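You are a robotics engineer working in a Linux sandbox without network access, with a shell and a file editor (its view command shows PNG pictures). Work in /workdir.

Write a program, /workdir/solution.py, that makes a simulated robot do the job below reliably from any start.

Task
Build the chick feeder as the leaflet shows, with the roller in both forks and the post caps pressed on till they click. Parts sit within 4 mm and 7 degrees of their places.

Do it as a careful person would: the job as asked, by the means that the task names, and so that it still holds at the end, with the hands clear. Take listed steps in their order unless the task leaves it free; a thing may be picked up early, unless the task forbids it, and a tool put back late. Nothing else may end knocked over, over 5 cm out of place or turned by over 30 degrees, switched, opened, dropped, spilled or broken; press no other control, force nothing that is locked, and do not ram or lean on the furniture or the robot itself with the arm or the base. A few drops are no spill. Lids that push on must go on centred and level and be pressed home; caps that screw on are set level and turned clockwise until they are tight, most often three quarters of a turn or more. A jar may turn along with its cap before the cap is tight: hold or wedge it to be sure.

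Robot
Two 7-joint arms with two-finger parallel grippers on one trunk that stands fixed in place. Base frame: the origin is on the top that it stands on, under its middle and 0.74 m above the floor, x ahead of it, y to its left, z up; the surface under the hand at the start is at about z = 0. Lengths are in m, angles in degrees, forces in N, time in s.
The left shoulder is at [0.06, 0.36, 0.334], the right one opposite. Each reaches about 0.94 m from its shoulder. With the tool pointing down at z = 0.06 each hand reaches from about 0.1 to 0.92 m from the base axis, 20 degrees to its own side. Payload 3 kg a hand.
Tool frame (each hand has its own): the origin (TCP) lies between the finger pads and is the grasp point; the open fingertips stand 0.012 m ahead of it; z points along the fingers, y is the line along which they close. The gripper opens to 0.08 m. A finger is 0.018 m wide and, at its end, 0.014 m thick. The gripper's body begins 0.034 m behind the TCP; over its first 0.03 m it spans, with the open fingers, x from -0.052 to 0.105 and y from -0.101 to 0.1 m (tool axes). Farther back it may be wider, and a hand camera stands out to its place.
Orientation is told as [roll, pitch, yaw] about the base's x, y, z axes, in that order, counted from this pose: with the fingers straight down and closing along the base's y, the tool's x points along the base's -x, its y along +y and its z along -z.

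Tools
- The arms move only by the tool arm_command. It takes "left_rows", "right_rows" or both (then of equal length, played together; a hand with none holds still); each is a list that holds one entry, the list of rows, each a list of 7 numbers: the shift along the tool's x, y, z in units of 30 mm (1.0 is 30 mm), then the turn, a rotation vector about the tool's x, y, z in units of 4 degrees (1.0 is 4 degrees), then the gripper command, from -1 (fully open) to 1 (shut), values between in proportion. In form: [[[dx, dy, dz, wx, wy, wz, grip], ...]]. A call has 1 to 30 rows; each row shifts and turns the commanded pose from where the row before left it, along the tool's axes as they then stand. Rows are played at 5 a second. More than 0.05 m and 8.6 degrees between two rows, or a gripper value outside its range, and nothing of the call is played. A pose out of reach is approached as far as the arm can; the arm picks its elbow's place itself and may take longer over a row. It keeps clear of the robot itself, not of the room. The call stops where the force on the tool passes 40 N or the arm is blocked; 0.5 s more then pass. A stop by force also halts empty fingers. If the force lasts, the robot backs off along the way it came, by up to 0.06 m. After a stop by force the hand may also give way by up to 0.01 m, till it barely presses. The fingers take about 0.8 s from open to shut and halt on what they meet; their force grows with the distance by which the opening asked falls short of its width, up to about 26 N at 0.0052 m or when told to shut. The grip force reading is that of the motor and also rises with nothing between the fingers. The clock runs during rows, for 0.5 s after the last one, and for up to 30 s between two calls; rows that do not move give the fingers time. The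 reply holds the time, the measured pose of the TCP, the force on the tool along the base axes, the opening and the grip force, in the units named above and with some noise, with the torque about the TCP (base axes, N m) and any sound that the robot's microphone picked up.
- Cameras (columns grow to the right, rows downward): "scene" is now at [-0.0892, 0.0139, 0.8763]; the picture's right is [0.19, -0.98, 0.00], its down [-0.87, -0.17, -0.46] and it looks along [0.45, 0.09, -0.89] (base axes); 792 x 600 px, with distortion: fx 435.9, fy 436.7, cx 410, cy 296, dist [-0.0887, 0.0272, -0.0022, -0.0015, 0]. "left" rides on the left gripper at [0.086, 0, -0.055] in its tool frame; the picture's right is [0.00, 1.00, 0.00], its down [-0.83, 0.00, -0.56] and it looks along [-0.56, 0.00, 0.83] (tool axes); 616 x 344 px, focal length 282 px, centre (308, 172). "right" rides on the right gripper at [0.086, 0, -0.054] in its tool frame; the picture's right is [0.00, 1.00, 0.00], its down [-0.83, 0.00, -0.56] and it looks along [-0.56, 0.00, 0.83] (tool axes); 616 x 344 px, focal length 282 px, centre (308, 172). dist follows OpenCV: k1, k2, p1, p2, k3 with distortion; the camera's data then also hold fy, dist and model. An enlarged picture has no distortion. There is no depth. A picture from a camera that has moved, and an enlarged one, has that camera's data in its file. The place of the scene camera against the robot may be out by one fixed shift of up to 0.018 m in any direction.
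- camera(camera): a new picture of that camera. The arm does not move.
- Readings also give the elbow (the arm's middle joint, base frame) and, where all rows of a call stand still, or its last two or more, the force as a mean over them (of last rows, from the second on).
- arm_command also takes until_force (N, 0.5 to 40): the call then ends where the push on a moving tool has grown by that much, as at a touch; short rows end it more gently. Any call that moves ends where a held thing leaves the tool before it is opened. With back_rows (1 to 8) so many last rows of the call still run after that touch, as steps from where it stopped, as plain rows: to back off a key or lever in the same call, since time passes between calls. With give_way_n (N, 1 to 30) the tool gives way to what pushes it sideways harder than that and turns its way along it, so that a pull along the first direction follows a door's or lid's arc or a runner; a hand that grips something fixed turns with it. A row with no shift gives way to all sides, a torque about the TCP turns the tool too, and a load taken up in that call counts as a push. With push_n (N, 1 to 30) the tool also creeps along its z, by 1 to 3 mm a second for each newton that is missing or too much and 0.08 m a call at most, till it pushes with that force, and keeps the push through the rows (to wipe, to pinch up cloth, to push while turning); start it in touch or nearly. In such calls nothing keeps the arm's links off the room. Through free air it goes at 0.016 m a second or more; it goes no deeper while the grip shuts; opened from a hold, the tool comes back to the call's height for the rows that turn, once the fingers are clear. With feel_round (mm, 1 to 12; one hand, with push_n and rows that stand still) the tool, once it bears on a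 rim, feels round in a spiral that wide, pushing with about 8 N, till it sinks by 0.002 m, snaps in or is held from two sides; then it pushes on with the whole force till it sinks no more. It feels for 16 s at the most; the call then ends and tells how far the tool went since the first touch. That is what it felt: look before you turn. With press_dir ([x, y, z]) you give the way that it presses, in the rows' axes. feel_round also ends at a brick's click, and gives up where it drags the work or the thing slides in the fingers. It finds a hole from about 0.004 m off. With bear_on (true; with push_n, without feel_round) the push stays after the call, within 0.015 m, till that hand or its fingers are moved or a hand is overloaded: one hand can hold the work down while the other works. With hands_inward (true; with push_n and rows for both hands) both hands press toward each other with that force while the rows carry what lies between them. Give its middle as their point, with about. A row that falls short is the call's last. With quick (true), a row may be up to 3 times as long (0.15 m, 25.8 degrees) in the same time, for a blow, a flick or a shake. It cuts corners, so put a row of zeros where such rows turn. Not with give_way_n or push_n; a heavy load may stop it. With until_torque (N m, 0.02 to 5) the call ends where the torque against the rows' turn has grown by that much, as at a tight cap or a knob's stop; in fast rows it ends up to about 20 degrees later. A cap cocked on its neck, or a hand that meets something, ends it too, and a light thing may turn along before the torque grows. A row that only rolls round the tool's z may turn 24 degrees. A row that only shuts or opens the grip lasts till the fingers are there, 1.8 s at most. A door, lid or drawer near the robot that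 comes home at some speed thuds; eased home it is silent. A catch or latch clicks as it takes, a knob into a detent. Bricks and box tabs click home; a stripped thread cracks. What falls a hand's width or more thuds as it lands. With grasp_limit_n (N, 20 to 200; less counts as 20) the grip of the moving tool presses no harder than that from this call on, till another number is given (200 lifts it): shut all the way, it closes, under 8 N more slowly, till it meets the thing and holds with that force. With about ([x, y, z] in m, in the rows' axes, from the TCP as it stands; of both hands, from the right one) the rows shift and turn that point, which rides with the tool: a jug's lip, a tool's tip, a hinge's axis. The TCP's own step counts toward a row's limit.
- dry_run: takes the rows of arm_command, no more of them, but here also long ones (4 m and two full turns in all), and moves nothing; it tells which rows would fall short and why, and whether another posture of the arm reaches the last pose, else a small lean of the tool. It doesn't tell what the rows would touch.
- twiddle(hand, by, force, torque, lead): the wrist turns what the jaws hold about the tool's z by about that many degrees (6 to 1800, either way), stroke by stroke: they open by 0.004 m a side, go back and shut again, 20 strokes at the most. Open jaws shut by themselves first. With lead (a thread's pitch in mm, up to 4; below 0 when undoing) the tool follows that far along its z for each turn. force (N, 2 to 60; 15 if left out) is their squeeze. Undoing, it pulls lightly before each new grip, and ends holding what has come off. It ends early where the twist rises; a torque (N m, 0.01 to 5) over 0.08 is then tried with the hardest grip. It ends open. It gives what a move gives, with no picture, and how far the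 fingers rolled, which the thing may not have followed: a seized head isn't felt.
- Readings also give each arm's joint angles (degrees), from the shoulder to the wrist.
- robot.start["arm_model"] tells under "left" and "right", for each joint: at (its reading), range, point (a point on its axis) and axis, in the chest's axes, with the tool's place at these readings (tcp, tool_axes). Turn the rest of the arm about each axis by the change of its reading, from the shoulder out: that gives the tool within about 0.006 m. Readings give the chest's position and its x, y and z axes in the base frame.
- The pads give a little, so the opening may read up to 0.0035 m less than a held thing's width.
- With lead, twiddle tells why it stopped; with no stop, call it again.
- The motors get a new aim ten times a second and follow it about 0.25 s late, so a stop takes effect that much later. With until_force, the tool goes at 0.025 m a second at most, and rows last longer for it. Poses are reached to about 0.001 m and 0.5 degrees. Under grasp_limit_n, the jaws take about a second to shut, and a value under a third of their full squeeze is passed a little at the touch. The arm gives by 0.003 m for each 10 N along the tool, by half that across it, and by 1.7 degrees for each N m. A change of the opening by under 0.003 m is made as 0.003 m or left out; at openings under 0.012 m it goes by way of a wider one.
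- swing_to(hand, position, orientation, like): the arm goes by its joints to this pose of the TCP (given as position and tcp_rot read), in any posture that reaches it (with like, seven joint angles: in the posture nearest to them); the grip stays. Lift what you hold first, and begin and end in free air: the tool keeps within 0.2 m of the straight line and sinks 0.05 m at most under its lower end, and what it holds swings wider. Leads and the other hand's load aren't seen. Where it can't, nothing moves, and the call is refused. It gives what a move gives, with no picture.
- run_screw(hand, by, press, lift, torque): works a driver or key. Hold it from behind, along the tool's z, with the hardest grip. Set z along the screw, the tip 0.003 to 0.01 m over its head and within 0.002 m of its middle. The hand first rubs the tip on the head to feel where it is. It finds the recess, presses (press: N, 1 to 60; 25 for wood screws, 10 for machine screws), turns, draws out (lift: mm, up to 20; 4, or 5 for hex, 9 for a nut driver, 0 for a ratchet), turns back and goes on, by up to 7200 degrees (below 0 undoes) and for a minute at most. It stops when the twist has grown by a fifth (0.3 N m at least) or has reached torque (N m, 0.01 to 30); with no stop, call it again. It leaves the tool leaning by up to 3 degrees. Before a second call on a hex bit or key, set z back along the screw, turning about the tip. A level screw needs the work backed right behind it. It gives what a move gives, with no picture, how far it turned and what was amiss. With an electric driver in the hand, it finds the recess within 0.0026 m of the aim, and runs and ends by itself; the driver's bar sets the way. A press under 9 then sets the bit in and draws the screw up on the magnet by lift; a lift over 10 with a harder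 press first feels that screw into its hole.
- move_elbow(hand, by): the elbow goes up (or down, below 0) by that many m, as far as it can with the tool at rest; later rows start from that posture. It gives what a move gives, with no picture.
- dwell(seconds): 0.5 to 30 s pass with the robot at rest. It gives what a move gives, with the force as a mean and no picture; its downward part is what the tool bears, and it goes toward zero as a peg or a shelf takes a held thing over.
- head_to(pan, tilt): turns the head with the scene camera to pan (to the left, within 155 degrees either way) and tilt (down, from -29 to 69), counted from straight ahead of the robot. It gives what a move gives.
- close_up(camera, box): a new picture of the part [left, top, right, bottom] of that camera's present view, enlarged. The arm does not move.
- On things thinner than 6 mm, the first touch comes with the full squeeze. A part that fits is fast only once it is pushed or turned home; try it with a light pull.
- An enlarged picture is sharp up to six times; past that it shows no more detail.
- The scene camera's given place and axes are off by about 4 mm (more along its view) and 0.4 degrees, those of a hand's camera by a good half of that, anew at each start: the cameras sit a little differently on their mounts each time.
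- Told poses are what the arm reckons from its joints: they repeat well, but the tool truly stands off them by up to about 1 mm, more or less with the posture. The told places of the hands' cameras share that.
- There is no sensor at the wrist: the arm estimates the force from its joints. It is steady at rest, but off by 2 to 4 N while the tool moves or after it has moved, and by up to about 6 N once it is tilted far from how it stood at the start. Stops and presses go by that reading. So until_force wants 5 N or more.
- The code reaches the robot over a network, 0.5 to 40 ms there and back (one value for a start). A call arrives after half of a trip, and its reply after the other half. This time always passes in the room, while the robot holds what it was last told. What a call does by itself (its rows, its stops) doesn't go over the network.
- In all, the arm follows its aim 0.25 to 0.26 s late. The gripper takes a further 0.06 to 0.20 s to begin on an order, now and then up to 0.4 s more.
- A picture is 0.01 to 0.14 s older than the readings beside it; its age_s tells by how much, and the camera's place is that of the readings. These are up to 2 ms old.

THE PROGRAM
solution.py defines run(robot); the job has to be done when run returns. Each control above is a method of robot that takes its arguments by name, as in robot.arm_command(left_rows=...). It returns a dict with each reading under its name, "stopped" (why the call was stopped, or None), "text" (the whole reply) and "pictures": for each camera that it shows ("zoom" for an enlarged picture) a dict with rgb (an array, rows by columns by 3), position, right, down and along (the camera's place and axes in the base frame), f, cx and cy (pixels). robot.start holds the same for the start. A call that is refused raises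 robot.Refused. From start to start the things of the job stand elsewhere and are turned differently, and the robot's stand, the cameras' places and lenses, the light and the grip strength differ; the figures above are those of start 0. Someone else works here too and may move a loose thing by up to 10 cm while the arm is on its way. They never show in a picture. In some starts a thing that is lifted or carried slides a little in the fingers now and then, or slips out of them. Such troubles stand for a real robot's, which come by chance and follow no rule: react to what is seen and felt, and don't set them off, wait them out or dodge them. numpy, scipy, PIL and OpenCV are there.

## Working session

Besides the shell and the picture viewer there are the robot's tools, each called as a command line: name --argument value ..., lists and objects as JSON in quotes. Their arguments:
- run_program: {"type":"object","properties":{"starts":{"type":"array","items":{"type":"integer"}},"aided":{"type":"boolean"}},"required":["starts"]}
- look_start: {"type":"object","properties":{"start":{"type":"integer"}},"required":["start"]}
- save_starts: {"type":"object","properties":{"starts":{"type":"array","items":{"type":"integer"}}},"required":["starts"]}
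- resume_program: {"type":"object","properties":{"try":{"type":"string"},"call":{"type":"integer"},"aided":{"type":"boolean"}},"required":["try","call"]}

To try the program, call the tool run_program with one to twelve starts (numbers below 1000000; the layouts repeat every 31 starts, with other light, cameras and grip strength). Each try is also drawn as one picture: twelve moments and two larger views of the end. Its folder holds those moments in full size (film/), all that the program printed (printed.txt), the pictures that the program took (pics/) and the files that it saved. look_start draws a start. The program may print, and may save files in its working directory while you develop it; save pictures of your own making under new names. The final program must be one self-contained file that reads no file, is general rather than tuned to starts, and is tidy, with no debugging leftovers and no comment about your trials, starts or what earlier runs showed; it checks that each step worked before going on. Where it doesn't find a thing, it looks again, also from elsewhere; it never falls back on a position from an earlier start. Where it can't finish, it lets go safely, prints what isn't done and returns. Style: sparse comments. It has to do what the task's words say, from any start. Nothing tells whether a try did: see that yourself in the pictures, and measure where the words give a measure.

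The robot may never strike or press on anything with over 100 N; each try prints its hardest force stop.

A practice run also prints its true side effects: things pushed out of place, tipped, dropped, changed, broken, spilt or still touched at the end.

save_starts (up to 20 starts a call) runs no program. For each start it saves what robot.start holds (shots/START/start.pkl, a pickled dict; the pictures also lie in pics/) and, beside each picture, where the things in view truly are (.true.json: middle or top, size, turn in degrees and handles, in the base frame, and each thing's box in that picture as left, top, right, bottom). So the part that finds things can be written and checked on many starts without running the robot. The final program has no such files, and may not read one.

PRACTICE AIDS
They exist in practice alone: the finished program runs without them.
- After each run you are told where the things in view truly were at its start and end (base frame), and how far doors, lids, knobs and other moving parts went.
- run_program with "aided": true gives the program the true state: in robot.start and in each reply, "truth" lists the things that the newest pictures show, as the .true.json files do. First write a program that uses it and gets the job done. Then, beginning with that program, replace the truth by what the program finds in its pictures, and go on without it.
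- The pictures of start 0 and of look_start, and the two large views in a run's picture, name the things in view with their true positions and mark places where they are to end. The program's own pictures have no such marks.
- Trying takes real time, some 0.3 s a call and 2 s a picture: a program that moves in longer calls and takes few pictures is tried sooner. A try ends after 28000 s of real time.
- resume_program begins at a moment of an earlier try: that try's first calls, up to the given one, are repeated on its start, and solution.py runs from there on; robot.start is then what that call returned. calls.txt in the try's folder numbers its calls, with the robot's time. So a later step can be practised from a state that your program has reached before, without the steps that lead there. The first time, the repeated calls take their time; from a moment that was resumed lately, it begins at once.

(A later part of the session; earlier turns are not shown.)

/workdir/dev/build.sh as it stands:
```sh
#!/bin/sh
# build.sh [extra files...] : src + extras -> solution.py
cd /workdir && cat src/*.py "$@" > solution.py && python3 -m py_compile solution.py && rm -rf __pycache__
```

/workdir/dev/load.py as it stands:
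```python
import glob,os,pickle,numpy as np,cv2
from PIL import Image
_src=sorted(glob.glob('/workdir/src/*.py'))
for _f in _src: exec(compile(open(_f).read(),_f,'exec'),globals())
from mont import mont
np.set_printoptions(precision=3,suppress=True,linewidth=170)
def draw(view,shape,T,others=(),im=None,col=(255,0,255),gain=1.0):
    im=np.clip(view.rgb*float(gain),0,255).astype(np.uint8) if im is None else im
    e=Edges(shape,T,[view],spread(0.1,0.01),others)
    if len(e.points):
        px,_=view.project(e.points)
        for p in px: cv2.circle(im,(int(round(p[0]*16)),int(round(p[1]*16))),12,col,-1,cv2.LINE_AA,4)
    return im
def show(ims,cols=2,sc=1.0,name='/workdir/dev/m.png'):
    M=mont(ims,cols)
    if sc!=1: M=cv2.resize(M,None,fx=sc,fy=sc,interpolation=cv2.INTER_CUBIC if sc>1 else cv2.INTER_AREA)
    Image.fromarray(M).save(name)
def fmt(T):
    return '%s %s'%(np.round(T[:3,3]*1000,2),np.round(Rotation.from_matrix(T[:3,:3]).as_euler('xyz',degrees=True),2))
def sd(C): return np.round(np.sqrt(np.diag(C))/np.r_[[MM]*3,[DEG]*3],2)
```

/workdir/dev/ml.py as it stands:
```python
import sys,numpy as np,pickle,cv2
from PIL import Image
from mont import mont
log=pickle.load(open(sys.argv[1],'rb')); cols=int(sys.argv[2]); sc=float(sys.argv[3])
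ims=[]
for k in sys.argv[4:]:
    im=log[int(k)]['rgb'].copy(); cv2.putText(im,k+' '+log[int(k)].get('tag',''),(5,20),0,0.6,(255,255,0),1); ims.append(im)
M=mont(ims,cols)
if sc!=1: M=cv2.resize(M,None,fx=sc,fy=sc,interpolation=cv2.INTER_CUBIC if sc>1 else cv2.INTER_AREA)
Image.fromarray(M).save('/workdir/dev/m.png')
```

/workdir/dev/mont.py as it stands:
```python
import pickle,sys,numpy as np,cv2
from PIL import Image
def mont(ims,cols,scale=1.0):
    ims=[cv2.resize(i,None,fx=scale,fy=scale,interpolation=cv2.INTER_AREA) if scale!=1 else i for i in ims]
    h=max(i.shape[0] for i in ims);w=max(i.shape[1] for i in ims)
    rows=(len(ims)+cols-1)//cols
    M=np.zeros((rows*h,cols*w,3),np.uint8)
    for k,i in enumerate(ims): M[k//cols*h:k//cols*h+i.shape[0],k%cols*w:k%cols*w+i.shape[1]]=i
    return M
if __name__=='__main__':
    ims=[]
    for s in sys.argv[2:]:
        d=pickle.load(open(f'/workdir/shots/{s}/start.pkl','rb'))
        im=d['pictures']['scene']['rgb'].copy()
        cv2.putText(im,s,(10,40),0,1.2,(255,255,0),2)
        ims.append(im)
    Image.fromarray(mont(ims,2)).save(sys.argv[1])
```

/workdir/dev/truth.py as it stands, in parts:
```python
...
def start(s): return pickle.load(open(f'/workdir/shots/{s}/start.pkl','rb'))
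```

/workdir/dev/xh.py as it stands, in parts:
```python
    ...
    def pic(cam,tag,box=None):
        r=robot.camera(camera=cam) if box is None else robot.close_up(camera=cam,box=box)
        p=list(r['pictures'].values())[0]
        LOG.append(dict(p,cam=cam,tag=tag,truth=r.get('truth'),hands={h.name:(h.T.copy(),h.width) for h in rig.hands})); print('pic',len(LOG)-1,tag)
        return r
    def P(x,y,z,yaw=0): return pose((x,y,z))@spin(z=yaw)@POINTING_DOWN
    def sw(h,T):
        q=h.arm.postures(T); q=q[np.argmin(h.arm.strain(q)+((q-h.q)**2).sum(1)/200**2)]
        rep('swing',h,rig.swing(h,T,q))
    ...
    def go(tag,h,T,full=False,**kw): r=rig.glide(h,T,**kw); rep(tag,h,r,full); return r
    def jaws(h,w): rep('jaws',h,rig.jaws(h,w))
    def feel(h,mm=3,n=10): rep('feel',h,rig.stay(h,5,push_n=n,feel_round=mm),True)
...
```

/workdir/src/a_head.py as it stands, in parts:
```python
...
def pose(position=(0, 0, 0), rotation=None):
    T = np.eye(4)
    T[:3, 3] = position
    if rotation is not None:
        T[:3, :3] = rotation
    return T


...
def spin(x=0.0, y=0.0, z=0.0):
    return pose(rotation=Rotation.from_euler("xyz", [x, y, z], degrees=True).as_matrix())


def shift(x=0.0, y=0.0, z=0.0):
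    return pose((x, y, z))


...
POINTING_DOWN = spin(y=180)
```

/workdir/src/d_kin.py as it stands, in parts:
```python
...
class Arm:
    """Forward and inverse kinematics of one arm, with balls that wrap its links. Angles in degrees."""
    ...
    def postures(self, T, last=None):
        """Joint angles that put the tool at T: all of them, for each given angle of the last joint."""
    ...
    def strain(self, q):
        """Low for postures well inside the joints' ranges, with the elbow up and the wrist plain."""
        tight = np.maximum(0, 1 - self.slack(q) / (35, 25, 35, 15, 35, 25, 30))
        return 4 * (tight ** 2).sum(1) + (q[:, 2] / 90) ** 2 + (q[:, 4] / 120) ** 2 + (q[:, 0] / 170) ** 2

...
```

```bash
cd /workdir && cut -c1-200 runs/010_start0/printed.txt | head -100; python3 dev/ml.py runs/010_start0/log.pkl 4 0.8 0 1 2 3 4 5 6 7 8 9 10 11 12 13 14 15 16 17 18 19 20 21 22 23
```

```text
swing      t=106.5 [449.9 360.1 549.8] [0.1, 0.0, 0.0] F [1.7 1.9 0.4] w 0.0699 0.1 
insert     t=108.0 [385.7 187.2 130.5] [0.0, 0.0, 0.1] F [-1.1 -0.9 -0.4] w 0.0039 26.3  5 (right hand): the force on the tool changed by as much as was asked; the 
pic 0 hoop touch
pic 1 z
insert     t=109.3 [385.  186.8 130.3] [0.0, 0.0, 0.1] F [ 0.  -0.8 -1.5] w 0.0039 26.0  4 (right hand): the force on the tool changed by as much as was asked; the 
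jaws       t=110.6 [385.1 186.1 130.2] [0.0, 0.0, 0.1] F [-0.5 -1.5 -1.4] w 0.02 0.1 
up         t=111.7 [385.1 185.6 200.8] [0.1, -0.1, 0.1] F [-0.6 -1.9 -1.2] w 0.02 0.0 
pic 2 hoop in
over       t=114.3 [ 414.7 -192.9  199.9] [0.3, -0.1, 0.1] F [ 1.3 -2.1 -0.9] w 0.02 0.1 
down       t=115.8 [ 414.2 -191.8   96. ] [-0.1, 0.2, 0.1] F [ 0.  -0.7 -0.7] w 0.02 0.1 
jaws       t=117.1 [ 414.  -191.9   95.9] [-0.1, 0.2, 0.1] F [ 0.1 -1.  -0.6] w 0.0039 26.4 
up         t=118.8 [ 414.5 -192.2  240.3] [0.0, 0.1, -0.4] F [-1.3 -0.5 -2.3] w 0.0039 25.9 
over       t=121.1 [387.2 134.5 238.2] [-0.4, 0.1, -0.1] F [-1.6 -0.5 -1.3] w 0.0037 26.2 
hover      t=122.6 [387.9 133.4 137.1] [0.2, -0.2, 0.4] F [-0.5 -0.9 -0.6] w 0.0037 26.2 
pic 3 hover
insert     t=124.2 [389.  134.  128.7] [0.2, -0.1, 0.3] F [-0.7 -1.  -0.3] w 0.0037 26.1  5 (right hand): the force on the tool changed by as much as was asked; the 
pic 4 touch
feel       t=141.3 [387.8 135.9 126.6] [0.3, -0.3, 0.7] F [-3.8  0.5  6.8] w 0.0037 26.1 
     ['the right tool went since the first touch: [-0.0005, 0.001, -0.002]'] ['stopped', 'text', 'time_s', "right joints allow a turn about the tool's z of", 'the right tool went since the first touch
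pic 5 felt
insert     t=142.6 [388.7 136.1 126.2] [0.7, -0.6, 0.4] F [-1.2 -0.3  0.1] w 0.0037 26.7  4 (right hand): the force on the tool changed by as much as was asked; the 
jaws       t=143.7 [388.9 134.7 126. ] [0.1, -0.1, -0.1] F [-1.3 -0.6 -0.4] w 0.0196 0.1 
up         t=145.2 [385.  136.6 240.1] [0.1, -0.2, -0.1] F [-0.4 -0.2  0.3] w 0.0196 0.1 
over       t=147.7 [ 415.8 -236.9  199.9] [0.1, 0.2, 0.1] F [-0.3 -1.2 -1. ] w 0.0196 0.0 
down       t=149.2 [ 416.4 -236.3   96.4] [-0.2, 0.2, 0.0] F [-0.4 -1.  -2.1] w 0.0196 0.1 
jaws       t=150.5 [ 416.4 -236.2   96.5] [-0.1, 0.1, 0.0] F [-0.5 -1.  -2.1] w 0.0039 25.7 
up         t=152.2 [ 413.  -236.1  240.5] [0.0, -0.1, 0.2] F [ 0.3 -1.6 -0.8] w 0.0039 26.4 
over       t=154.6 [389.8  85.8 238.9] [-0.1, 0.0, 0.1] F [-0.3 -3.  -1. ] w 0.0039 26.2 
hover      t=156.1 [389.9  86.3 135.7] [0.0, -0.1, 0.2] F [-0.5 -2.2 -1. ] w 0.0039 25.6 
pic 6 hover
insert     t=157.5 [390.2  86.7 130.4] [0.0, 0.0, 0.1] F [-1.2 -0.8 -2.4] w 0.0039 26.1  5 (right hand): the force on the tool changed by as much as was asked; the 
pic 7 touch
feel       t=174.5 [393.1  90.2 127.4] [0.2, -0.4, -0.2] F [-2.6 -0.8  5.2] w 0.0037 25.4 
     ['the right tool went since the first touch: [0.0027, 0.0029, -0.0029]'] ['stopped', 'text', 'time_s', "right joints allow a turn about the tool's z of", 'the right tool went since the first touc
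pic 8 felt
insert     t=175.7 [393.3  90.7 126.2] [0.1, -0.1, -0.3] F [-0.5 -1.4  0.2] w 0.0037 26.0  4 (right hand): the force on the tool changed by as much as was asked; the 
jaws       t=176.8 [393.4  89.9 125.9] [0.1, -0.1, -0.3] F [-0.8 -1.  -1.5] w 0.0196 0.1 
up         t=178.3 [385.2  88.2 239.6] [0.2, 0.2, 0.2] F [-0.7 -1.4 -0.5] w 0.0196 0.0 
over       t=180.9 [ 414.7 -281.3  201.8] [0.1, 0.1, 0.0] F [ 0.4 -1.2 -0.4] w 0.0196 0.0 
down       t=182.4 [ 415.5 -280.2   95.9] [-0.6, -0.3, -0.1] F [-0.7 -0.5 -2. ] w 0.0196 0.1 
jaws       t=183.5 [ 415.6 -280.4   97. ] [-0.1, -0.3, -0.1] F [ 0.3 -1.  -0.6] w 0.0039 25.7 
up         t=185.2 [ 415.1 -279.4  240. ] [-0.2, 0.0, 0.0] F [-1.4 -0.6 -1.4] w 0.0039 25.7 
over       t=187.5 [385.2  41.4 239.5] [-0.2, 0.1, 0.0] F [-0.7 -0.3 -1.8] w 0.0039 26.1 
hover      t=189.2 [386.4  41.9 135. ] [0.0, 0.0, 0.1] F [-1.5 -0.1 -2.1] w 0.0039 25.8 
pic 9 hover
insert     t=190.4 [386.8  42.2 131. ] [0.3, 0.1, 0.1] F [-1.  -0.4 -1.2] w 0.0039 26.2  4 (right hand): the force on the tool changed by as much as was asked; the 
pic 10 touch
feel       t=207.3 [385.8  44.7 130.5] [0.4, -0.1, -1.0] F [-2.4 -1.3  9.3] w 0.0039 25.9 
     ['the right tool went since the first touch: [-0.0011, 0.0017, -0.0005]'] ['stopped', 'text', 'time_s', "right joints allow a turn about the tool's z of", 'the right tool went since the first tou
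pic 11 felt
insert     t=208.7 [385.6  44.5 126. ] [0.6, -0.3, -0.2] F [-0.6 -0.9  1. ] w 0.0037 25.9  4 (right hand): the force on the tool changed by as much as was asked; the 
jaws       t=209.8 [385.8  43.5 126. ] [0.0, 0.1, -0.2] F [-0.6 -1.3  0. ] w 0.0198 0.1 
up         t=211.3 [384.   40.5 240.1] [0.2, -0.1, 0.2] F [-0.9 -0.9  0.4] w 0.0198 0.0 
over       t=214.0 [ 415.6 -324.2  200.3] [0.2, -0.1, 0.2] F [-0.6 -0.5  1.2] w 0.0198 0.0 
down       t=215.5 [ 415.1 -324.4   96. ] [-0.5, 0.0, -0.4] F [-1.  -2.  -0.9] w 0.0198 0.1 
jaws       t=216.6 [ 415.1 -324.4   96. ] [-0.5, 0.0, -0.4] F [-0.8 -1.9 -0.9] w 0.0039 25.6 
up         t=218.3 [ 414.9 -326.1  240.3] [0.2, -0.1, 0.2] F [-1.4 -1.1 -1.1] w 0.0039 26.3 
over       t=220.6 [382.7 -13.3 239.9] [0.1, 0.0, 0.0] F [ 1.1 -1.4 -1.1] w 0.0039 25.8 
hover      t=222.1 [383.2 -12.5 136. ] [0.1, 0.0, 0.0] F [-1.2 -2.1 -0.3] w 0.0039 26.5 
pic 12 hover
insert     t=223.1 [383.6 -12.7 134.7] [0.0, 0.1, 0.0] F [-1.1 -2.7 -0.3] w 0.0039 25.6  2 (right hand): the force on the tool changed by as much as was asked; the 
pic 13 touch
feel       t=226.9 [381.7 -13.2 128.7] [0.1, -0.1, 0.1] F [-0.1 -2.3 -0.3] w 0.0037 25.6  5 (right hand): it sank and bears again, or is held from two sides; the com
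     ['the right tool went since the first touch: [-0.0019, -0.0008, -0.0059]'] ['stopped', 'text', 'time_s', "right joints allow a turn about the tool's z of", 'the right tool went since the first to
pic 14 felt
insert     t=227.9 [381.9 -13.2 128.3] [0.1, 0.0, 0.1] F [-0.4 -1.  -1.2] w 0.0037 25.6  3 (right hand): the force on the tool changed by as much as was asked; the 
jaws       t=229.0 [381.9 -13.2 128.2] [0.1, 0.0, 0.1] F [-0.5 -0.9 -1. ] w 0.0196 0.1 
up         t=230.5 [384.5  -6.7 240.8] [0.1, -0.1, 0.1] F [-0.6 -0.2 -2.1] w 0.0196 0.1 
     ['heard: thud'] ['stopped', 'text', 'time_s', "right joints allow a turn about the tool's z of", 'heard', 'pictures']
pic 15 hoops in
swing      t=232.6 [ 449.6 -360.7  549.9] [-0.1, -0.1, 0.1] F [-1.8 -2.1 -2. ] w 0.0196 0.1 
swing      t=234.6 [374.3 404.7 279.4] [0.1, -0.1, -0.1] F [1.6 1.3 0.4] w 0.0699 0.0 
jaws       t=235.9 [375.1 404.7 280.3] [0.1, -0.1, -0.1] F [ 2.5  1.5 -0.3] w 0.0499 0.0 
pic 16 post hover
down       t=237.7 [374.4 404.6 135.4] [0.1, 0.1, -0.1] F [1.  0.6 0.1] w 0.0499 0.1 
jaws       t=239.0 [374.2 404.6 135.2] [0.0, 0.2, -0.1] F [0.9 1.2 0.5] w 0.0258 25.8 
pic 17 post shut
up         t=241.1 [375.2 405.9 320.3] [0.0, 0.3, -0.1] F [ 1.2  0.4 -0.4] w 0.0258 26.0 
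over       t=244.0 [390.1 -52.7 321.4] [-0.1, 0.0, 0.2] F [ 1.3  1.1 -0.9] w 0.0258 25.7 
hover      t=245.7 [387.8 -52.5 175.7] [-0.1, 0.0, 0.2] F [ 1.   1.7 -0.2] w 0.0258 25.6 
pic 18 post over
insert     t=246.7 [388.  -52.5 175.3] [-0.1, 0.0, 0.2] F [1.  1.2 1.3] w 0.0258 25.8  2 (left hand): the force on the tool changed by as much as was asked; the c
feel       t=263.6 [389.2 -55.4 174.2] [0.1, -0.6, 0.5] F [1.  2.2 8.2] w 0.0258 25.8 
     ['the left tool went since the first touch: [0.0009, -0.0026, -0.0011]'] ['stopped', 'text', 'time_s', "left joints allow a turn about the tool's z of", 'the left tool went since the first touch'
insert     t=264.8 [388.6 -55.5 174.5] [0.2, -0.6, 0.0] F [1.3 1.9 4.5] w 0.0258 25.9  3 (left hand): the force on the tool changed by as much as was asked; the c
jaws       t=265.9 [387.9 -55.3 173.6] [0.2, -0.5, 0.0] F [0.8 1.4 1.1] w 0.0449 0.0 
up         t=267.6 [386.6 -53.2 300.7] [-0.2, 0.3, -0.1] F [0.1 0.6 0. ] w 0.0449 0.1 
pic 19 post in
swing      t=272.0 [375.3 480.2 279.9] [-0.2, 0.0, -90.0] F [1.1 0.9 0.6] w 0.0449 0.1 
jaws       t=273.1 [375.3 480.1 279.9] [-0.2, 0.0, -89.9] F [1.  0.9 0.5] w 0.0499 0.0 
pic 20 post hover
down       t=274.8 [375.1 479.8 136. ] [0.1, 0.0, -90.0] F [2.2 2.  0.3] w 0.0499 0.1 
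jaws       t=276.1 [375.1 479.8 135.8] [0.2, 0.0, -90.0] F [2.2 2.  0.1] w 0.0258 26.6 
pic 21 post shut
up         t=278.2 [374.7 480.  319.7] [0.1, 0.0, -90.0] F [ 0.1  0.5 -0.6] w 0.0258 25.6 
over       t=280.1 [385.1 231.9 319.7] [-0.2, 0.0, -90.4] F [ 0.4  2.  -0.9] w 0.0258 26.0 
hover      t=281.8 [387.  231.9 176.4] [0.2, 0.1, -89.8] F [ 0.7  0.8 -0.6] w 0.0258 26.2 
pic 22 post over
insert     t=284.7 [386.2 232.1 146.7] [0.2, 0.1, -89.8] F [1.9 1.1 1.2] w 0.0258 25.9  12 (left hand): the force on the tool changed by as much as was asked; the 
insert     t=285.8 [385.9 231.7 146.6] [0.2, 0.1, -89.8] F [2.3 2.3 2.2] w 0.0258 25.7  3 (left hand): the force on the tool changed by as much as was asked; the c
```

View /workdir/dev/m.png

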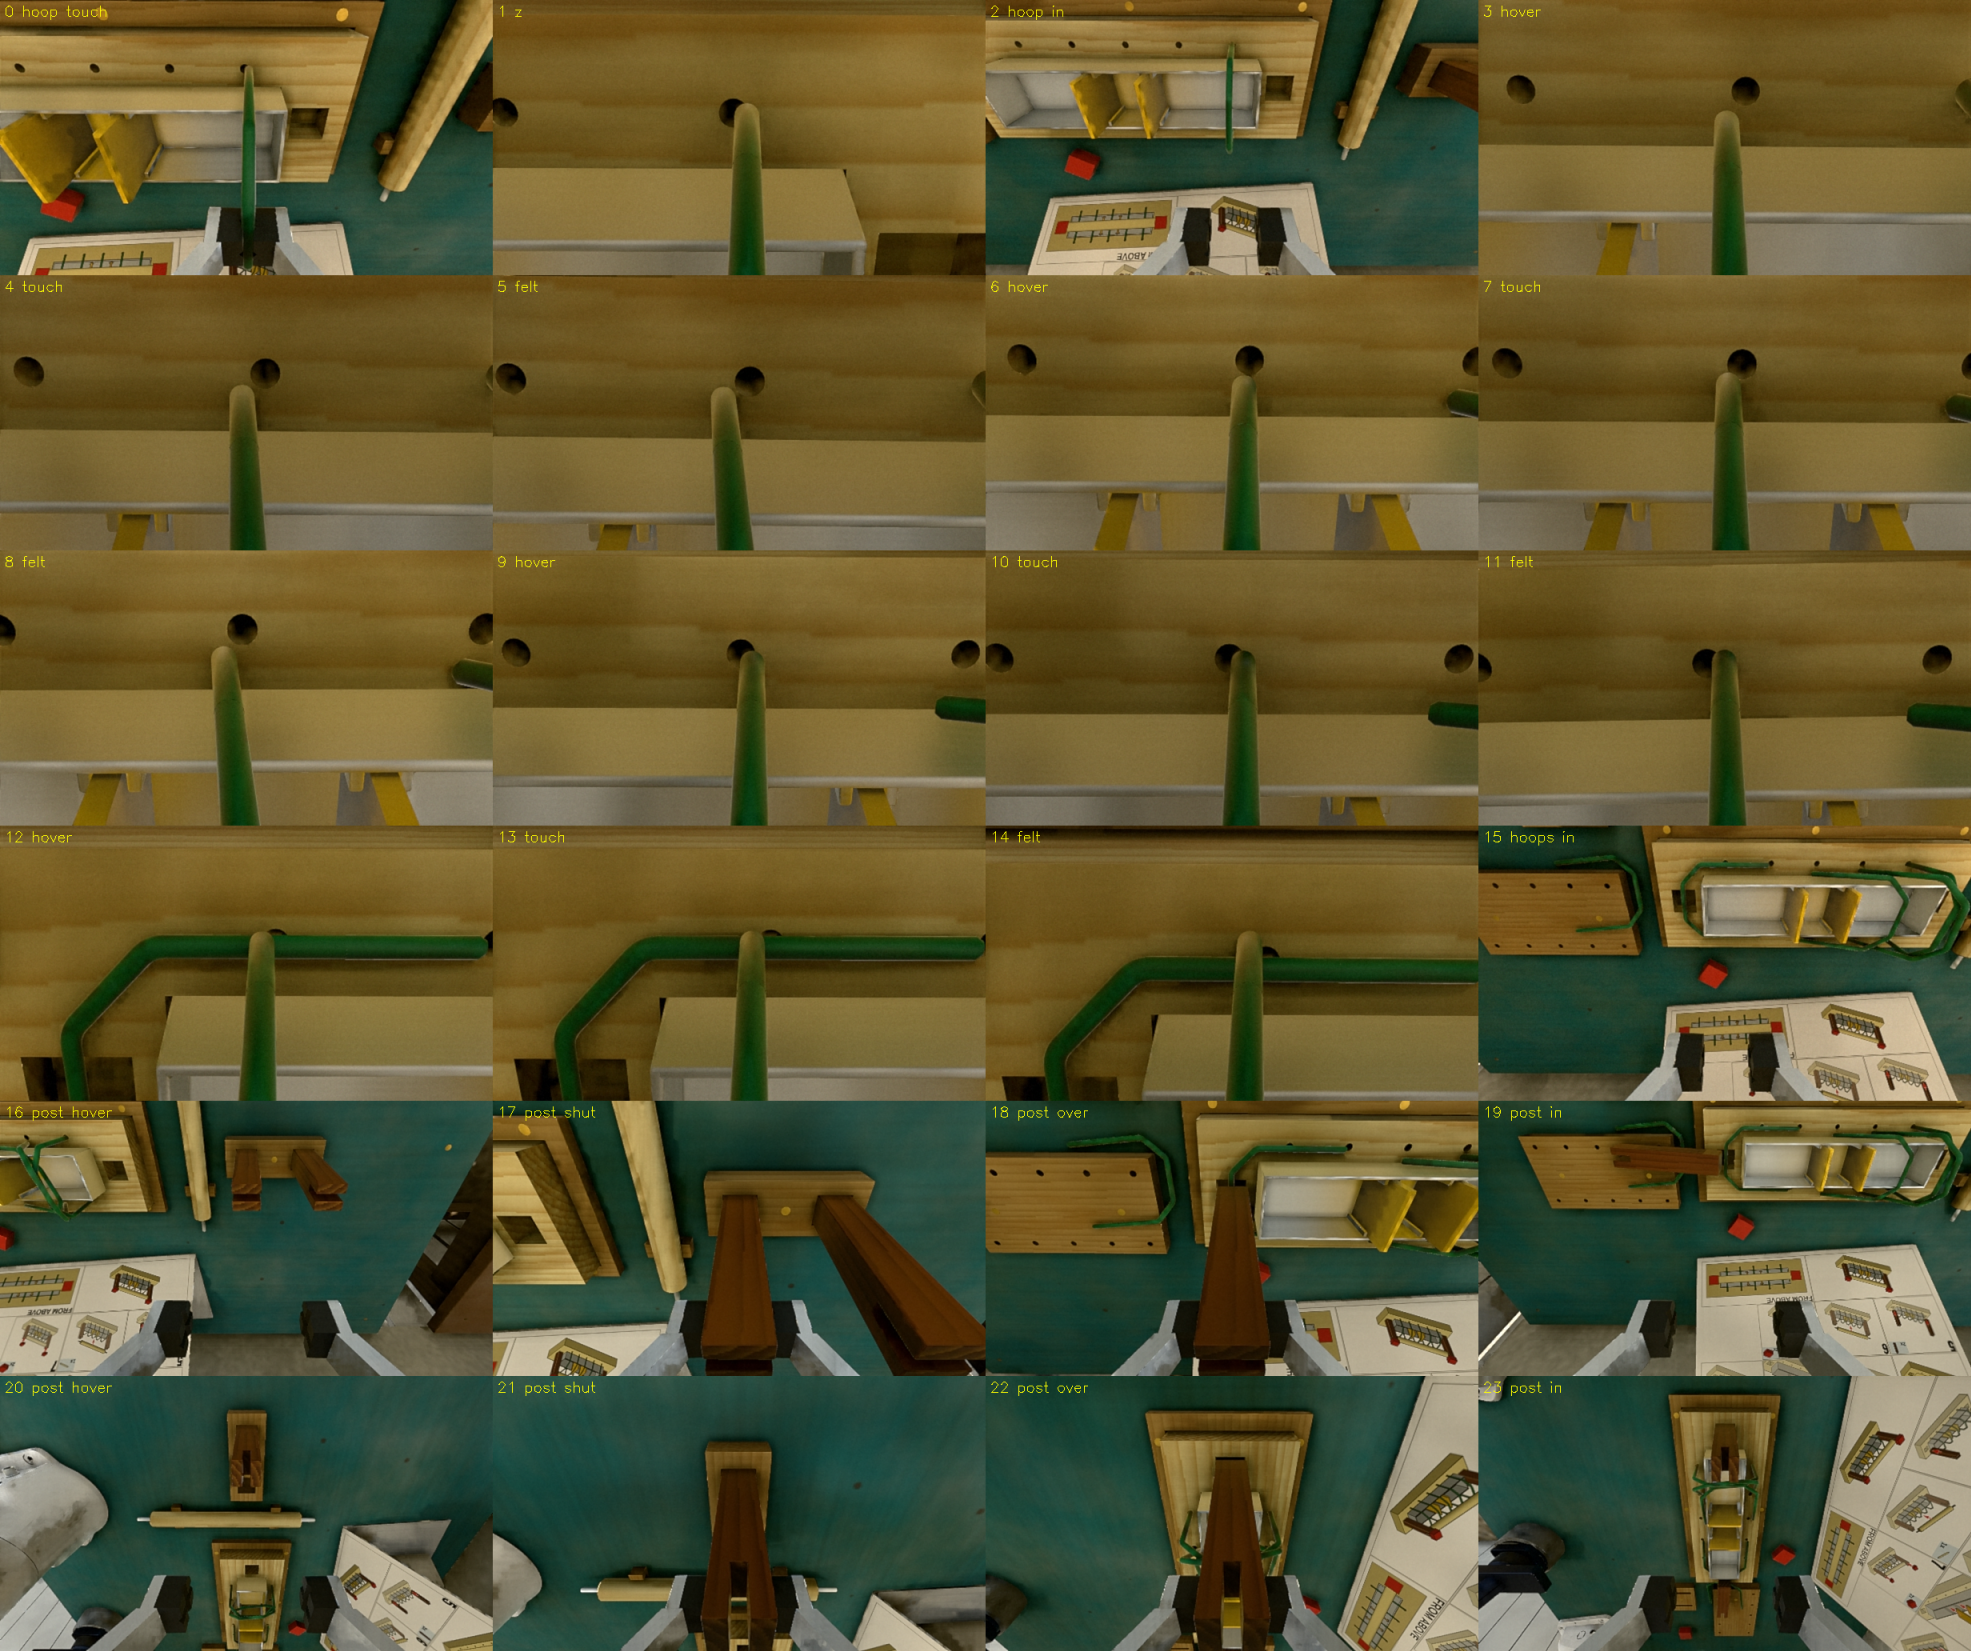

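```bash
cd /workdir
cat > dev/t7.py <<'E'
from truth import *
d=start(0); chest=pose(d['chest position'],np.array(d['chest axes']).T)
A=Arm(d['arm_model']['left'],chest); print(A.low,A.high)
for T in (pose((0.34,0.3355,0.25))@POINTING_DOWN,pose((0.34,0.3355,0.018))@POINTING_DOWN,pose((0.375,0.405,0.136))@POINTING_DOWN,pose((0.375,0.48,0.28))@spin(z=-90)@POINTING_DOWN):
    q=A.postures(T); print(q[np.argsort(A.strain(q))[:3]])
E
cd dev && python3 t7.py; cd ..
cat > dev/x3.py <<'E'
def body():
    R.grip=1.0
    go('insert',R,P(0.3855,0.1835,0.134),step=0.003)
    go('insert',R,P(0.3855,0.1835,0.09),until_force=8,step=0.003)
    jaws(R,0.02); go('up',R,P(0.385,0.186,0.2)); pic('right','hoop in')
    sw(R,P(0.45,-0.36,0.55))
    for y,Y,yaw,d in ((0.405,0.089-0.143,0,0.0015),(0.48,0.089+0.143,-90,0.0)):
        sw(L,P(0.375,y,0.28,yaw)); jaws(L,0.05)
        go('down',L,P(0.375,y,0.136,yaw)); jaws(L,0); go('up',L,P(0.375,y,0.32,yaw))
        go('over',L,P(0.386+d,Y+d,0.32,yaw),step=0.04); go('hover',L,P(0.386+d,Y+d,0.176,yaw)); pic('left','post over')
        go('insert',L,P(0.386+d,Y+d,0.12,yaw),until_force=6,step=0.003)
        if L.T[2,3]>0.165: feel(L)
        go('insert',L,L.T@shift(z=0.03),until_force=10,step=0.003)
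        jaws(L,0.045); go('up',L,P(0.386,Y,0.3,yaw)); pic('left','post in')
    jaws(L,0.05); print(L.q)
    for T in (P(0.34,0.3355,0.25,0),P(0.34,0.3355,0.3,0),P(0.36,0.3355,0.25,0),P(0.34,0.3355,0.25,180)):
        try: sw(L,T); print(L.q)
        except robot.Refused as e: print(e, np.round(T[:3,3],3))
    go('over',L,P(0.34,0.3355,0.25,90),step=0.04)
    go('over',L,P(0.34,0.3355,0.25,0),step=0.04); print(L.q)
    pic('left','roller hover'); go('down',L,P(0.34,0.3355,0.018,0)); jaws(L,0); pic('left','roller shut')
    go('up',L,P(0.34,0.3355,0.24,0)); go('over',L,P(0.386,0.089,0.24,-90)); go('hover',L,P(0.386,0.089,0.19,-90)); pic('left','roller over'); pic('scene','roller over')
    go('insert',L,P(0.386,0.089,0.12,-90),until_force=6,step=0.003); pic('left','roller low'); pic('scene','roller low')
    if L.T[2,3]>0.15: feel(L)
    jaws(L,0.04); go('up',L,P(0.386,0.089,0.3,-90)); pic('left','roller in'); sw(L,P(0.45,0.36,0.55))
    for c,yaw,Y,d in (((0.275,-0.345),4,-0.054,0),((0.511,-0.026),-123+90+90,0.232,0.002)):
        go('over',R,P(0.4,-0.2,0.3,yaw),step=0.04); go('over',R,P(*c,0.25,yaw),step=0.04); jaws(R,0.06); pic('right','cap hover'); go('down',R,P(*c,0.016,yaw),until_force=8); jaws(R,0); pic('right','cap shut')
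        go('up',R,P(*c,0.25,yaw)); go('over',R,P(0.386+d,Y+d,0.25,0)); go('hover',R,P(0.386+d,Y+d,0.185,0)); pic('right','cap over')
        go('insert',R,P(0.386+d,Y+d,0.13,0),until_force=6,step=0.002); pic('right','cap touch')
        if R.T[2,3]>0.172: feel(R)
        T=R.T@shift(z=0.02)
        go('press',R,T,until_force=15,step=0.001)
        go('press',R,T,until_force=25,step=0.001); pic('right','cap pressed')
        jaws(R,0.055); go('up',R,P(0.386,Y,0.3,0)); pic('right','cap on')
    sw(R,P(0.45,-0.36,0.55)); pic('scene','end')
E
dev/build.sh dev/xh.py dev/x3.py
```

```text
[-164.  -99. -164.    6. -164.  -33. -209.] [164.  99. 164. 174. 164. 179. 119.]
[[-50.748 -74.663  57.235 166.118  54.895  82.445 -39.   ]
 [ 59.512 -73.045 -56.435 166.318 -53.819  80.902  48.   ]
 [-47.045 -69.819  54.582 166.722  51.495  77.834 -36.   ]]
[[-18.264  18.095   4.661 161.863 -85.822   1.455  72.   ]
 [ 16.478  17.979   6.108 162.369  82.305  -1.897 -60.   ]
 [ -3.701  18.014  -8.687 162.613 -80.967  -2.706  69.   ]]
[[ 59.488 -65.023 -84.895 163.817 -77.797  67.485  42.   ]
 [ 57.55  -52.492 -82.149 164.544 -71.245  56.091  39.   ]
 [ 55.444 -44.284 -79.32  165.245 -65.854  48.758  36.   ]]
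[[ -15.831  -34.894   -5.178  159.886   -3.61    54.959 -108.   ]
 [ -21.093  -34.771    0.213  159.909    0.154   54.869 -111.   ]
 [ -10.605  -35.286  -10.52   159.814   -7.37    55.246 -105.   ]]
```

resume_program --try "009_start0" --call 67

```text
start 0: the program ran to its end; ended at 287 s after 97 calls; force stops 0; side effects: none; picture: runs/011_start0/film.png
truly, at the start (base frame, m): feed trough middle [0.217, 0.078, 0.02], turned 73.0 degrees; wire hoop middle [0.415, -0.15, 0.052], turned -90.0 degrees; wire hoop middle [0.415, -0.194, 0.052], turned -90.0 degrees; wire hoop middle [0.415, -0.238, 0.052], turned -90.0 degrees; wire hoop middle [0.415, -0.282, 0.052], turned -90.0 degrees; wire hoop middle [0.415, -0.326, 0.052], turned -90.0 degrees; trough divider middle [0.28, -0.15, 0.033], turned -90.0 degrees; forked post middle [0.375, 0.48, 0.076], turned -90.0 degrees; trough divider middle [0.28, -0.2, 0.033], turned -90.0 degrees; forked post middle [0.375, 0.405, 0.076], turned -90.0 degrees; guard roller middle [0.34, 0.335, 0.017], turned 0.0 degrees; post cap middle [0.511, -0.026, 0.009], turned -123.0 degrees; post cap middle [0.275, -0.345, 0.009], turned -86.0 degrees; leaflet middle [0.667, 0.109, 0.133], turned -85.0 degrees; feeder base middle [0.385, 0.09, 0.019], turned -90.0 degrees
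truly, at the end (base frame, m): feed trough middle [0.386, 0.09, 0.051], turned 90.0 degrees; wire hoop middle [0.386, 0.187, 0.064], turned -90.0 degrees; wire hoop middle [0.415, -0.194, 0.052], turned -90.0 degrees; wire hoop middle [0.415, -0.238, 0.052], turned -90.0 degrees; wire hoop middle [0.415, -0.282, 0.052], turned -90.0 degrees; wire hoop middle [0.415, -0.326, 0.052], turned -90.0 degrees; trough divider middle [0.386, 0.114, 0.063], turned -90.0 degrees; forked post middle [0.386, 0.232, 0.087], turned -90.0 degrees; trough divider middle [0.386, 0.066, 0.063], turned -90.0 degrees; forked post middle [0.274, -0.081, 0.022], turned -90.0 degrees; guard roller middle [0.34, 0.335, 0.017], turned 0.0 degrees; post cap middle [0.386, 0.232, 0.161], turned 179.0 degrees; post cap middle [0.275, -0.345, 0.009], turned -86.0 degrees
9 
hover      t=217.0 [385.9 -54.2 184.9] [0.4, 0.1, 0.0] F [-2.9 -1.8 -1. ] w 0.0 12.6 
pic 14 cap over
insert     t=223.1 [385.4 -54.2 128.8] [-0.1, 0.0, 0.0] F [-0.2 -2.7 -1. ] w 0.0 13.7 
pic 15 cap touch
press      t=227.9 [385.1 -53.9 107.7] [-0.1, 0.0, 0.0] F [-0.5 -2.8 -0.5] w 0.0 13.2 
press      t=228.8 [385.3 -55.  108.8] [-0.1, 0.0, 0.0] F [ 0.1 -2.1 -1.2] w 0.0 12.9 
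pic 16 cap pressed
jaws       t=230.3 [386.1 -54.7 108.7] [-0.1, 0.0, 0.0] F [-0.1 -2.3 -0.8] w 0.055 0.0 
up         t=232.4 [385.8 -54.2 300.3] [-0.1, -0.1, 0.0] F [-1.6 -3.1 -1.7] w 0.055 0.1 
pic 17 cap on
over       t=234.8 [ 400.8 -199.9  299.1] [0.4, -0.1, 57.4] F [ 1.  -1.6  0.3] w 0.055 0.1 
over       t=236.5 [512.2 -26.3 250.7] [0.0, 0.4, 56.6] F [-0.2  0.8 -1. ] w 0.055 0.0 
jaws       t=237.6 [512.2 -26.4 249.9] [0.0, 0.3, 56.6] F [-0.9  0.8 -0.4] w 0.0598 0.1 
pic 18 cap hover
down       t=247.5 [512.1 -25.7  16. ] [-0.1, -0.1, 57.0] F [-0.6 -0.9 -1.9] w 0.0598 0.1 
jaws       t=248.8 [512.  -25.6  16. ] [0.0, -0.1, 57.0] F [-0.8 -1.  -1.7] w 0.0331 26.0 
pic 19 cap shut
up         t=251.3 [509.6 -26.4 249.6] [-0.1, 0.0, 57.1] F [-0.2 -1.2 -1.8] w 0.0331 25.9 
over       t=254.2 [388.6 234.4 250.6] [0.3, -0.2, 0.4] F [-0.2 -1.6 -2.6] w 0.0331 26.4 
hover      t=255.3 [388.2 233.2 185.4] [-0.3, -0.1, -0.6] F [ 0.8 -0.1 -0.7] w 0.0331 25.7 
pic 20 cap over
insert     t=257.6 [388.5 233.6 174.8] [-0.2, 0.0, -0.5] F [1.1 0.4 0.4] w 0.0331 25.9  8 (right hand): the force on the tool changed by as much as was asked; the 
pic 21 cap touch
feel       t=274.7 [388.  231.2 175. ] [0.2, 0.2, -1.5] F [-1.9  1.   7.1] w 0.0331 26.2 
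     ['the right tool went since the first touch: [-0.0001, -0.0027, 0.0003]'] ['stopped', 'text', 'time_s', "right joints allow a turn about the tool's z of", 'the right tool went since the first touch', 'pictures']
press      t=277.2 [387.9 231.3 174.8] [0.0, 0.2, -0.3] F [-0.9 -0.5  1.5] w 0.0331 25.6  10 (right hand): the force on the tool changed by as much as was asked; the
press      t=280.9 [387.5 231.4 172.2] [0.2, 0.2, -0.8] F [-1.2 -0.6  0.3] w 0.0331 26.1  16 (right hand): the force on the tool changed by as much as was asked; the
pic 22 cap pressed
jaws       t=282.2 [387.5 230.3 172.3] [0.2, 0.2, -1.3] F [-1.3 -0.6  0.4] w 0.0552 0.1 
up         t=283.9 [385.7 232.5 300.7] [-0.3, 0.0, 0.2] F [ 0.  -0.6 -1.9] w 0.0552 0.0 
pic 23 cap on
swing      t=287.1 [ 450.3 -360.2  550.2] [0.0, 0.0, -0.1] F [ 0.  -1.6 -1.3] w 0.0552 0.1 
pic 24 end
```

```bash
cd /workdir && cut -c1-170 runs/011_start0/printed.txt | head -80; python3 dev/ml.py runs/011_start0/log.pkl 4 0.8 1 2 3 4 5 6 7 9 11 12 13 18 19 20 21 22 23
```

```text
insert     t=106.2 [386.1 183.7 133.5] [0.0, 0.0, 0.1] F [-1.1 -1.1 -1.3] w 0.0039 26.0 
insert     t=109.1 [386.2 184.6 108.7] [0.0, 0.0, 0.1] F [-1.3 -1.3 -1.8] w 0.0039 25.9  12 (right hand): the force on the tool changed by as much as was asked; the
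jaws       t=110.4 [386.4 183.6 108.6] [0.0, 0.0, 0.1] F [-0.5 -0.8 -3.2] w 0.02 0.1 
up         t=111.8 [384.9 186.1 200.4] [0.1, 0.0, 0.1] F [-0.9 -1.3 -1.6] w 0.02 0.1 
pic 0 hoop in
swing      t=114.1 [ 449.5 -360.4  550.5] [-0.1, 0.0, -0.1] F [ 0.1 -1.  -0.5] w 0.02 0.0 
swing      t=116.2 [374.8 405.2 279.4] [-0.1, -0.2, 0.1] F [ 1.6  1.1 -0.1] w 0.0699 0.1 
jaws       t=117.5 [374.8 405.2 279.4] [-0.1, -0.2, 0.1] F [ 1.6  1.1 -0.2] w 0.0499 0.0 
down       t=119.2 [374.3 405.4 135.9] [-0.1, -0.1, 0.1] F [ 1.5  1.5 -0.2] w 0.0499 0.1 
jaws       t=120.3 [374.4 405.4 136.2] [-0.1, 0.2, 0.1] F [0.8 2.2 0.4] w 0.0258 25.9 
up         t=122.4 [374.6 403.6 321.4] [0.4, 0.1, -0.4] F [ 1.   0.9 -0.7] w 0.0258 25.3 
over       t=125.4 [389.  -52.2 320.7] [-0.1, -0.1, 0.0] F [ 1.4  1.4 -1.2] w 0.0258 26.2 
hover      t=127.3 [387.  -52.2 175.6] [0.0, 0.0, 0.1] F [ 1.   0.4 -0.1] w 0.0258 25.9 
pic 1 post over
insert     t=128.6 [388.1 -52.9 171. ] [-0.1, 0.0, 0.1] F [0.9 1.  1. ] w 0.0258 26.1  4 (left hand): the force on the tool changed by as much as was asked; the c
feel       t=145.7 [385.6 -52.8 169.5] [-0.6, -0.4, 1.4] F [ 2.3 -0.3  5.7] w 0.0258 26.4 
     ['the left tool went since the first touch: [-0.0026, 0.0001, -0.0013]'] ['stopped', 'text', 'time_s', "left joints allow a turn about the tool's z of", 'the left to
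insert     t=146.7 [385.7 -52.6 169.5] [-0.2, -0.3, 0.7] F [1.4 1.5 1.2] w 0.0258 25.8  3 (left hand): the force on the tool changed by as much as was asked; the c
jaws       t=147.8 [384.2 -52.  169.4] [-0.3, 0.2, 0.7] F [2.3 1.5 0.6] w 0.0449 0.1 
up         t=149.5 [385.7 -54.7 300.3] [0.1, -0.3, -0.3] F [1.1 1.  1. ] w 0.0449 0.1 
pic 2 post in
swing      t=153.9 [374.9 479.9 280.4] [-0.1, -0.1, -90.0] F [0.5 0.6 0.1] w 0.0449 0.0 
jaws       t=154.8 [374.9 479.9 280.4] [-0.1, -0.1, -90.0] F [0.5 0.6 0. ] w 0.0499 0.1 
down       t=156.5 [375.2 480.6 135.8] [-0.1, -0.1, -90.0] F [2.  1.7 0.3] w 0.0499 0.1 
jaws       t=157.8 [375.2 480.8 135.7] [0.0, -0.1, -90.0] F [1.7 1.  0.8] w 0.0258 26.2 
up         t=159.9 [374.6 479.1 319.8] [0.0, 0.0, -90.0] F [ 1.1  1.7 -0.5] w 0.0258 26.2 
over       t=161.8 [385.8 231.9 318.3] [0.0, 0.1, -90.0] F [ 1.8  2.  -1.4] w 0.0258 25.7 
hover      t=163.5 [386.1 232.1 176.2] [0.0, 0.0, -90.0] F [ 1.2  0.8 -0.9] w 0.0258 26.1 
pic 3 post over
insert     t=166.4 [386.5 232.5 146.5] [0.0, 0.0, -90.0] F [1.2 1.1 1.4] w 0.0258 26.0  12 (left hand): the force on the tool changed by as much as was asked; the 
insert     t=167.5 [386.6 232.3 146.4] [0.0, 0.0, -90.0] F [0.8 1.5 0.6] w 0.0258 25.3  3 (left hand): the force on the tool changed by as much as was asked; the c
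jaws       t=168.6 [386.5 232.3 146.4] [0.0, 0.0, -90.0] F [ 1.1  1.4 -0.2] w 0.0446 0.0 
up         t=170.5 [385.2 232.5 300. ] [0.0, 0.0, -90.0] F [0.8 1.2 0.2] w 0.0446 0.0 
pic 4 post in
jaws       t=171.6 [385.3 232.5 299.7] [0.0, 0.0, -90.0] F [0.6 1.3 0.2] w 0.0497 0.0 
[  9.8 -34.4  11.4 156.    7.5  58.1 -74.8]
it found no way there; nothing moved [0.34  0.336 0.25 ]
swing      t=173.6 [340.2 335.6 300. ] [0.1, -0.1, 0.1] F [1.  1.3 0.5] w 0.0497 0.1 
[-35.  -61.2  37.7 163.7  33.8  74.4 -24.6]
swing      t=174.8 [359.7 335.4 250.3] [0.1, -0.1, -0.2] F [1.5 1.3 0.8] w 0.0497 0.0 
[-50.5 -66.4  56.8 163.7  52.2  75.8 -36.6]
swing      t=178.7 [340.1 335.2 249.4] [-0.1, 0.1, 179.9] F [1.5 0.9 0.5] w 0.0497 0.1 
[  57.8  -70.6  -55.2  166.7  -52.3   78.5 -133.4]
over       t=182.0 [340.6 334.3 249.9] [0.3, 0.2, 91.1] F [1.5 0.8 0.5] w 0.0497 0.0 
over       t=182.7 [339.7 333.5 249.8] [0.4, -0.2, 90.8] F [1.2 1.3 0.6] w 0.0497 0.1 
     ['left hand out of reach, approached as far as the arm can: row 1 (row 1: joint 2, 7 at its end (1 is at the shoulder); short by 0.001 m and 6.0 degrees)'] ['stopped
[  75.7  -98.5  -63.6  163.5  -66.6  105.8 -208.8]
pic 5 roller hover
down       t=183.4 [340.1 332.6 249.7] [0.4, -0.2, 90.8] F [0.2 1.  1. ] w 0.0497 0.1 
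     ['left hand out of reach, approached as far as the arm can: row 1 (row 1: joint 2, 7 at its end (1 is at the shoulder); short by 0.017 m and 7.0 degrees)'] ['stopped
jaws       t=184.9 [340.1 332.6 249.6] [0.4, -0.2, 90.8] F [0.3 1.  1. ] w 0.0 20.0 
pic 6 roller shut
up         t=185.7 [340.2 331.6 249.5] [0.4, -0.2, 90.3] F [-0.1  1.   0.6] w 0.0 19.9 
     ['left hand out of reach, approached as far as the arm can: row 1 (row 1: joint 2, 7 at its end (1 is at the shoulder); short by 0.001 m and 7.0 degrees)'] ['stopped
over       t=191.4 [385.8  89.2 239.7] [-0.2, 0.3, -89.8] F [0.4 1.4 0.5] w 0.0 20.2 
hover      t=192.3 [386.3  89.2 189.4] [0.3, 0.1, -90.5] F [2.1 1.2 0. ] w 0.0 19.8 
pic 7 roller over
pic 8 roller over
insert     t=197.6 [386.7  88.9 120. ] [0.3, 0.0, -90.0] F [1.3 2.1 0.3] w 0.0 20.1 
pic 9 roller low
pic 10 roller low
jaws       t=199.0 [386.9  89.  120. ] [-0.2, -0.1, -90.0] F [1.5 1.1 1. ] w 0.04 0.1 
up         t=201.1 [384.7  89.2 300.3] [-0.1, -0.2, -90.0] F [1.1 1.5 0.4] w 0.04 0.2 
pic 11 roller in
swing      t=204.0 [450.  360.2 549.8] [-0.2, -0.3, -0.2] F [ 1.4  0.5 -0.6] w 0.04 0.1 
over       t=206.1 [ 399.4 -199.6  299.8] [-0.3, 0.2, 3.8] F [ 0.  -1.7 -0.2] w 0.02 0.0 
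over       t=208.3 [ 283.5 -336.4  252.5] [0.3, -0.3, 4.2] F [-1.1 -1.1 -0.2] w 0.02 0.1 
     ["right hand out of reach, approached as far as the arm can: row 5 (row 5: the arm would meet the robot's body; short by 0.012 m and 0.0 degrees)"] ['stopped', 'text
jaws       t=209.8 [ 283.4 -336.5  252.5] [0.3, -0.3, 4.2] F [-1.1 -0.9 -0.3] w 0.0598 0.0 
pic 12 cap hover
down       t=210.6 [ 283.4 -336.5  252.5] [0.3, -0.3, 4.2] F [-1.1 -0.8 -0.4] w 0.0598 0.0 
     ["right hand out of reach, approached as far as the arm can: row 1 (row 1: the arm would meet the robot's body; short by 0.024 m and 0.0 degrees)"] ['stopped', 'text
jaws       t=212.1 [ 283.4 -336.6  252.4] [0.3, -0.3, 4.2] F [-1.2 -0.7 -0.6] w 0.0 12.9 
pic 13 cap shut
up         t=212.8 [ 283.4 -336.5  252.4] [0.3, -0.3, 4.1] F [-0.9 -0.9 -0.3] w 0.0 13.2 
     ["right hand out of reach, approached as far as the arm can: row 1 (row 1: the arm would meet the robot's body; short by 0.012 m and 0.0 degrees)"] ['stopped', 'text
over       t=215.9 [386.1 -52.9 250.3] [-0.2, -0.1, -0.1] F [-1.  -0.6 -0.6] w 0.0 12.9 
hover      t=217.0 [385.9 -54.2 184.9] [0.4, 0.1, 0.0] F [-2.9 -1.8 -1. ] w 0.0 12.6 
pic 14 cap over
insert     t=223.1 [385.4 -54.2 128.8] [-0.1, 0.0, 0.0] F [-0.2 -2.7 -1. ] w 0.0 13.7 
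```

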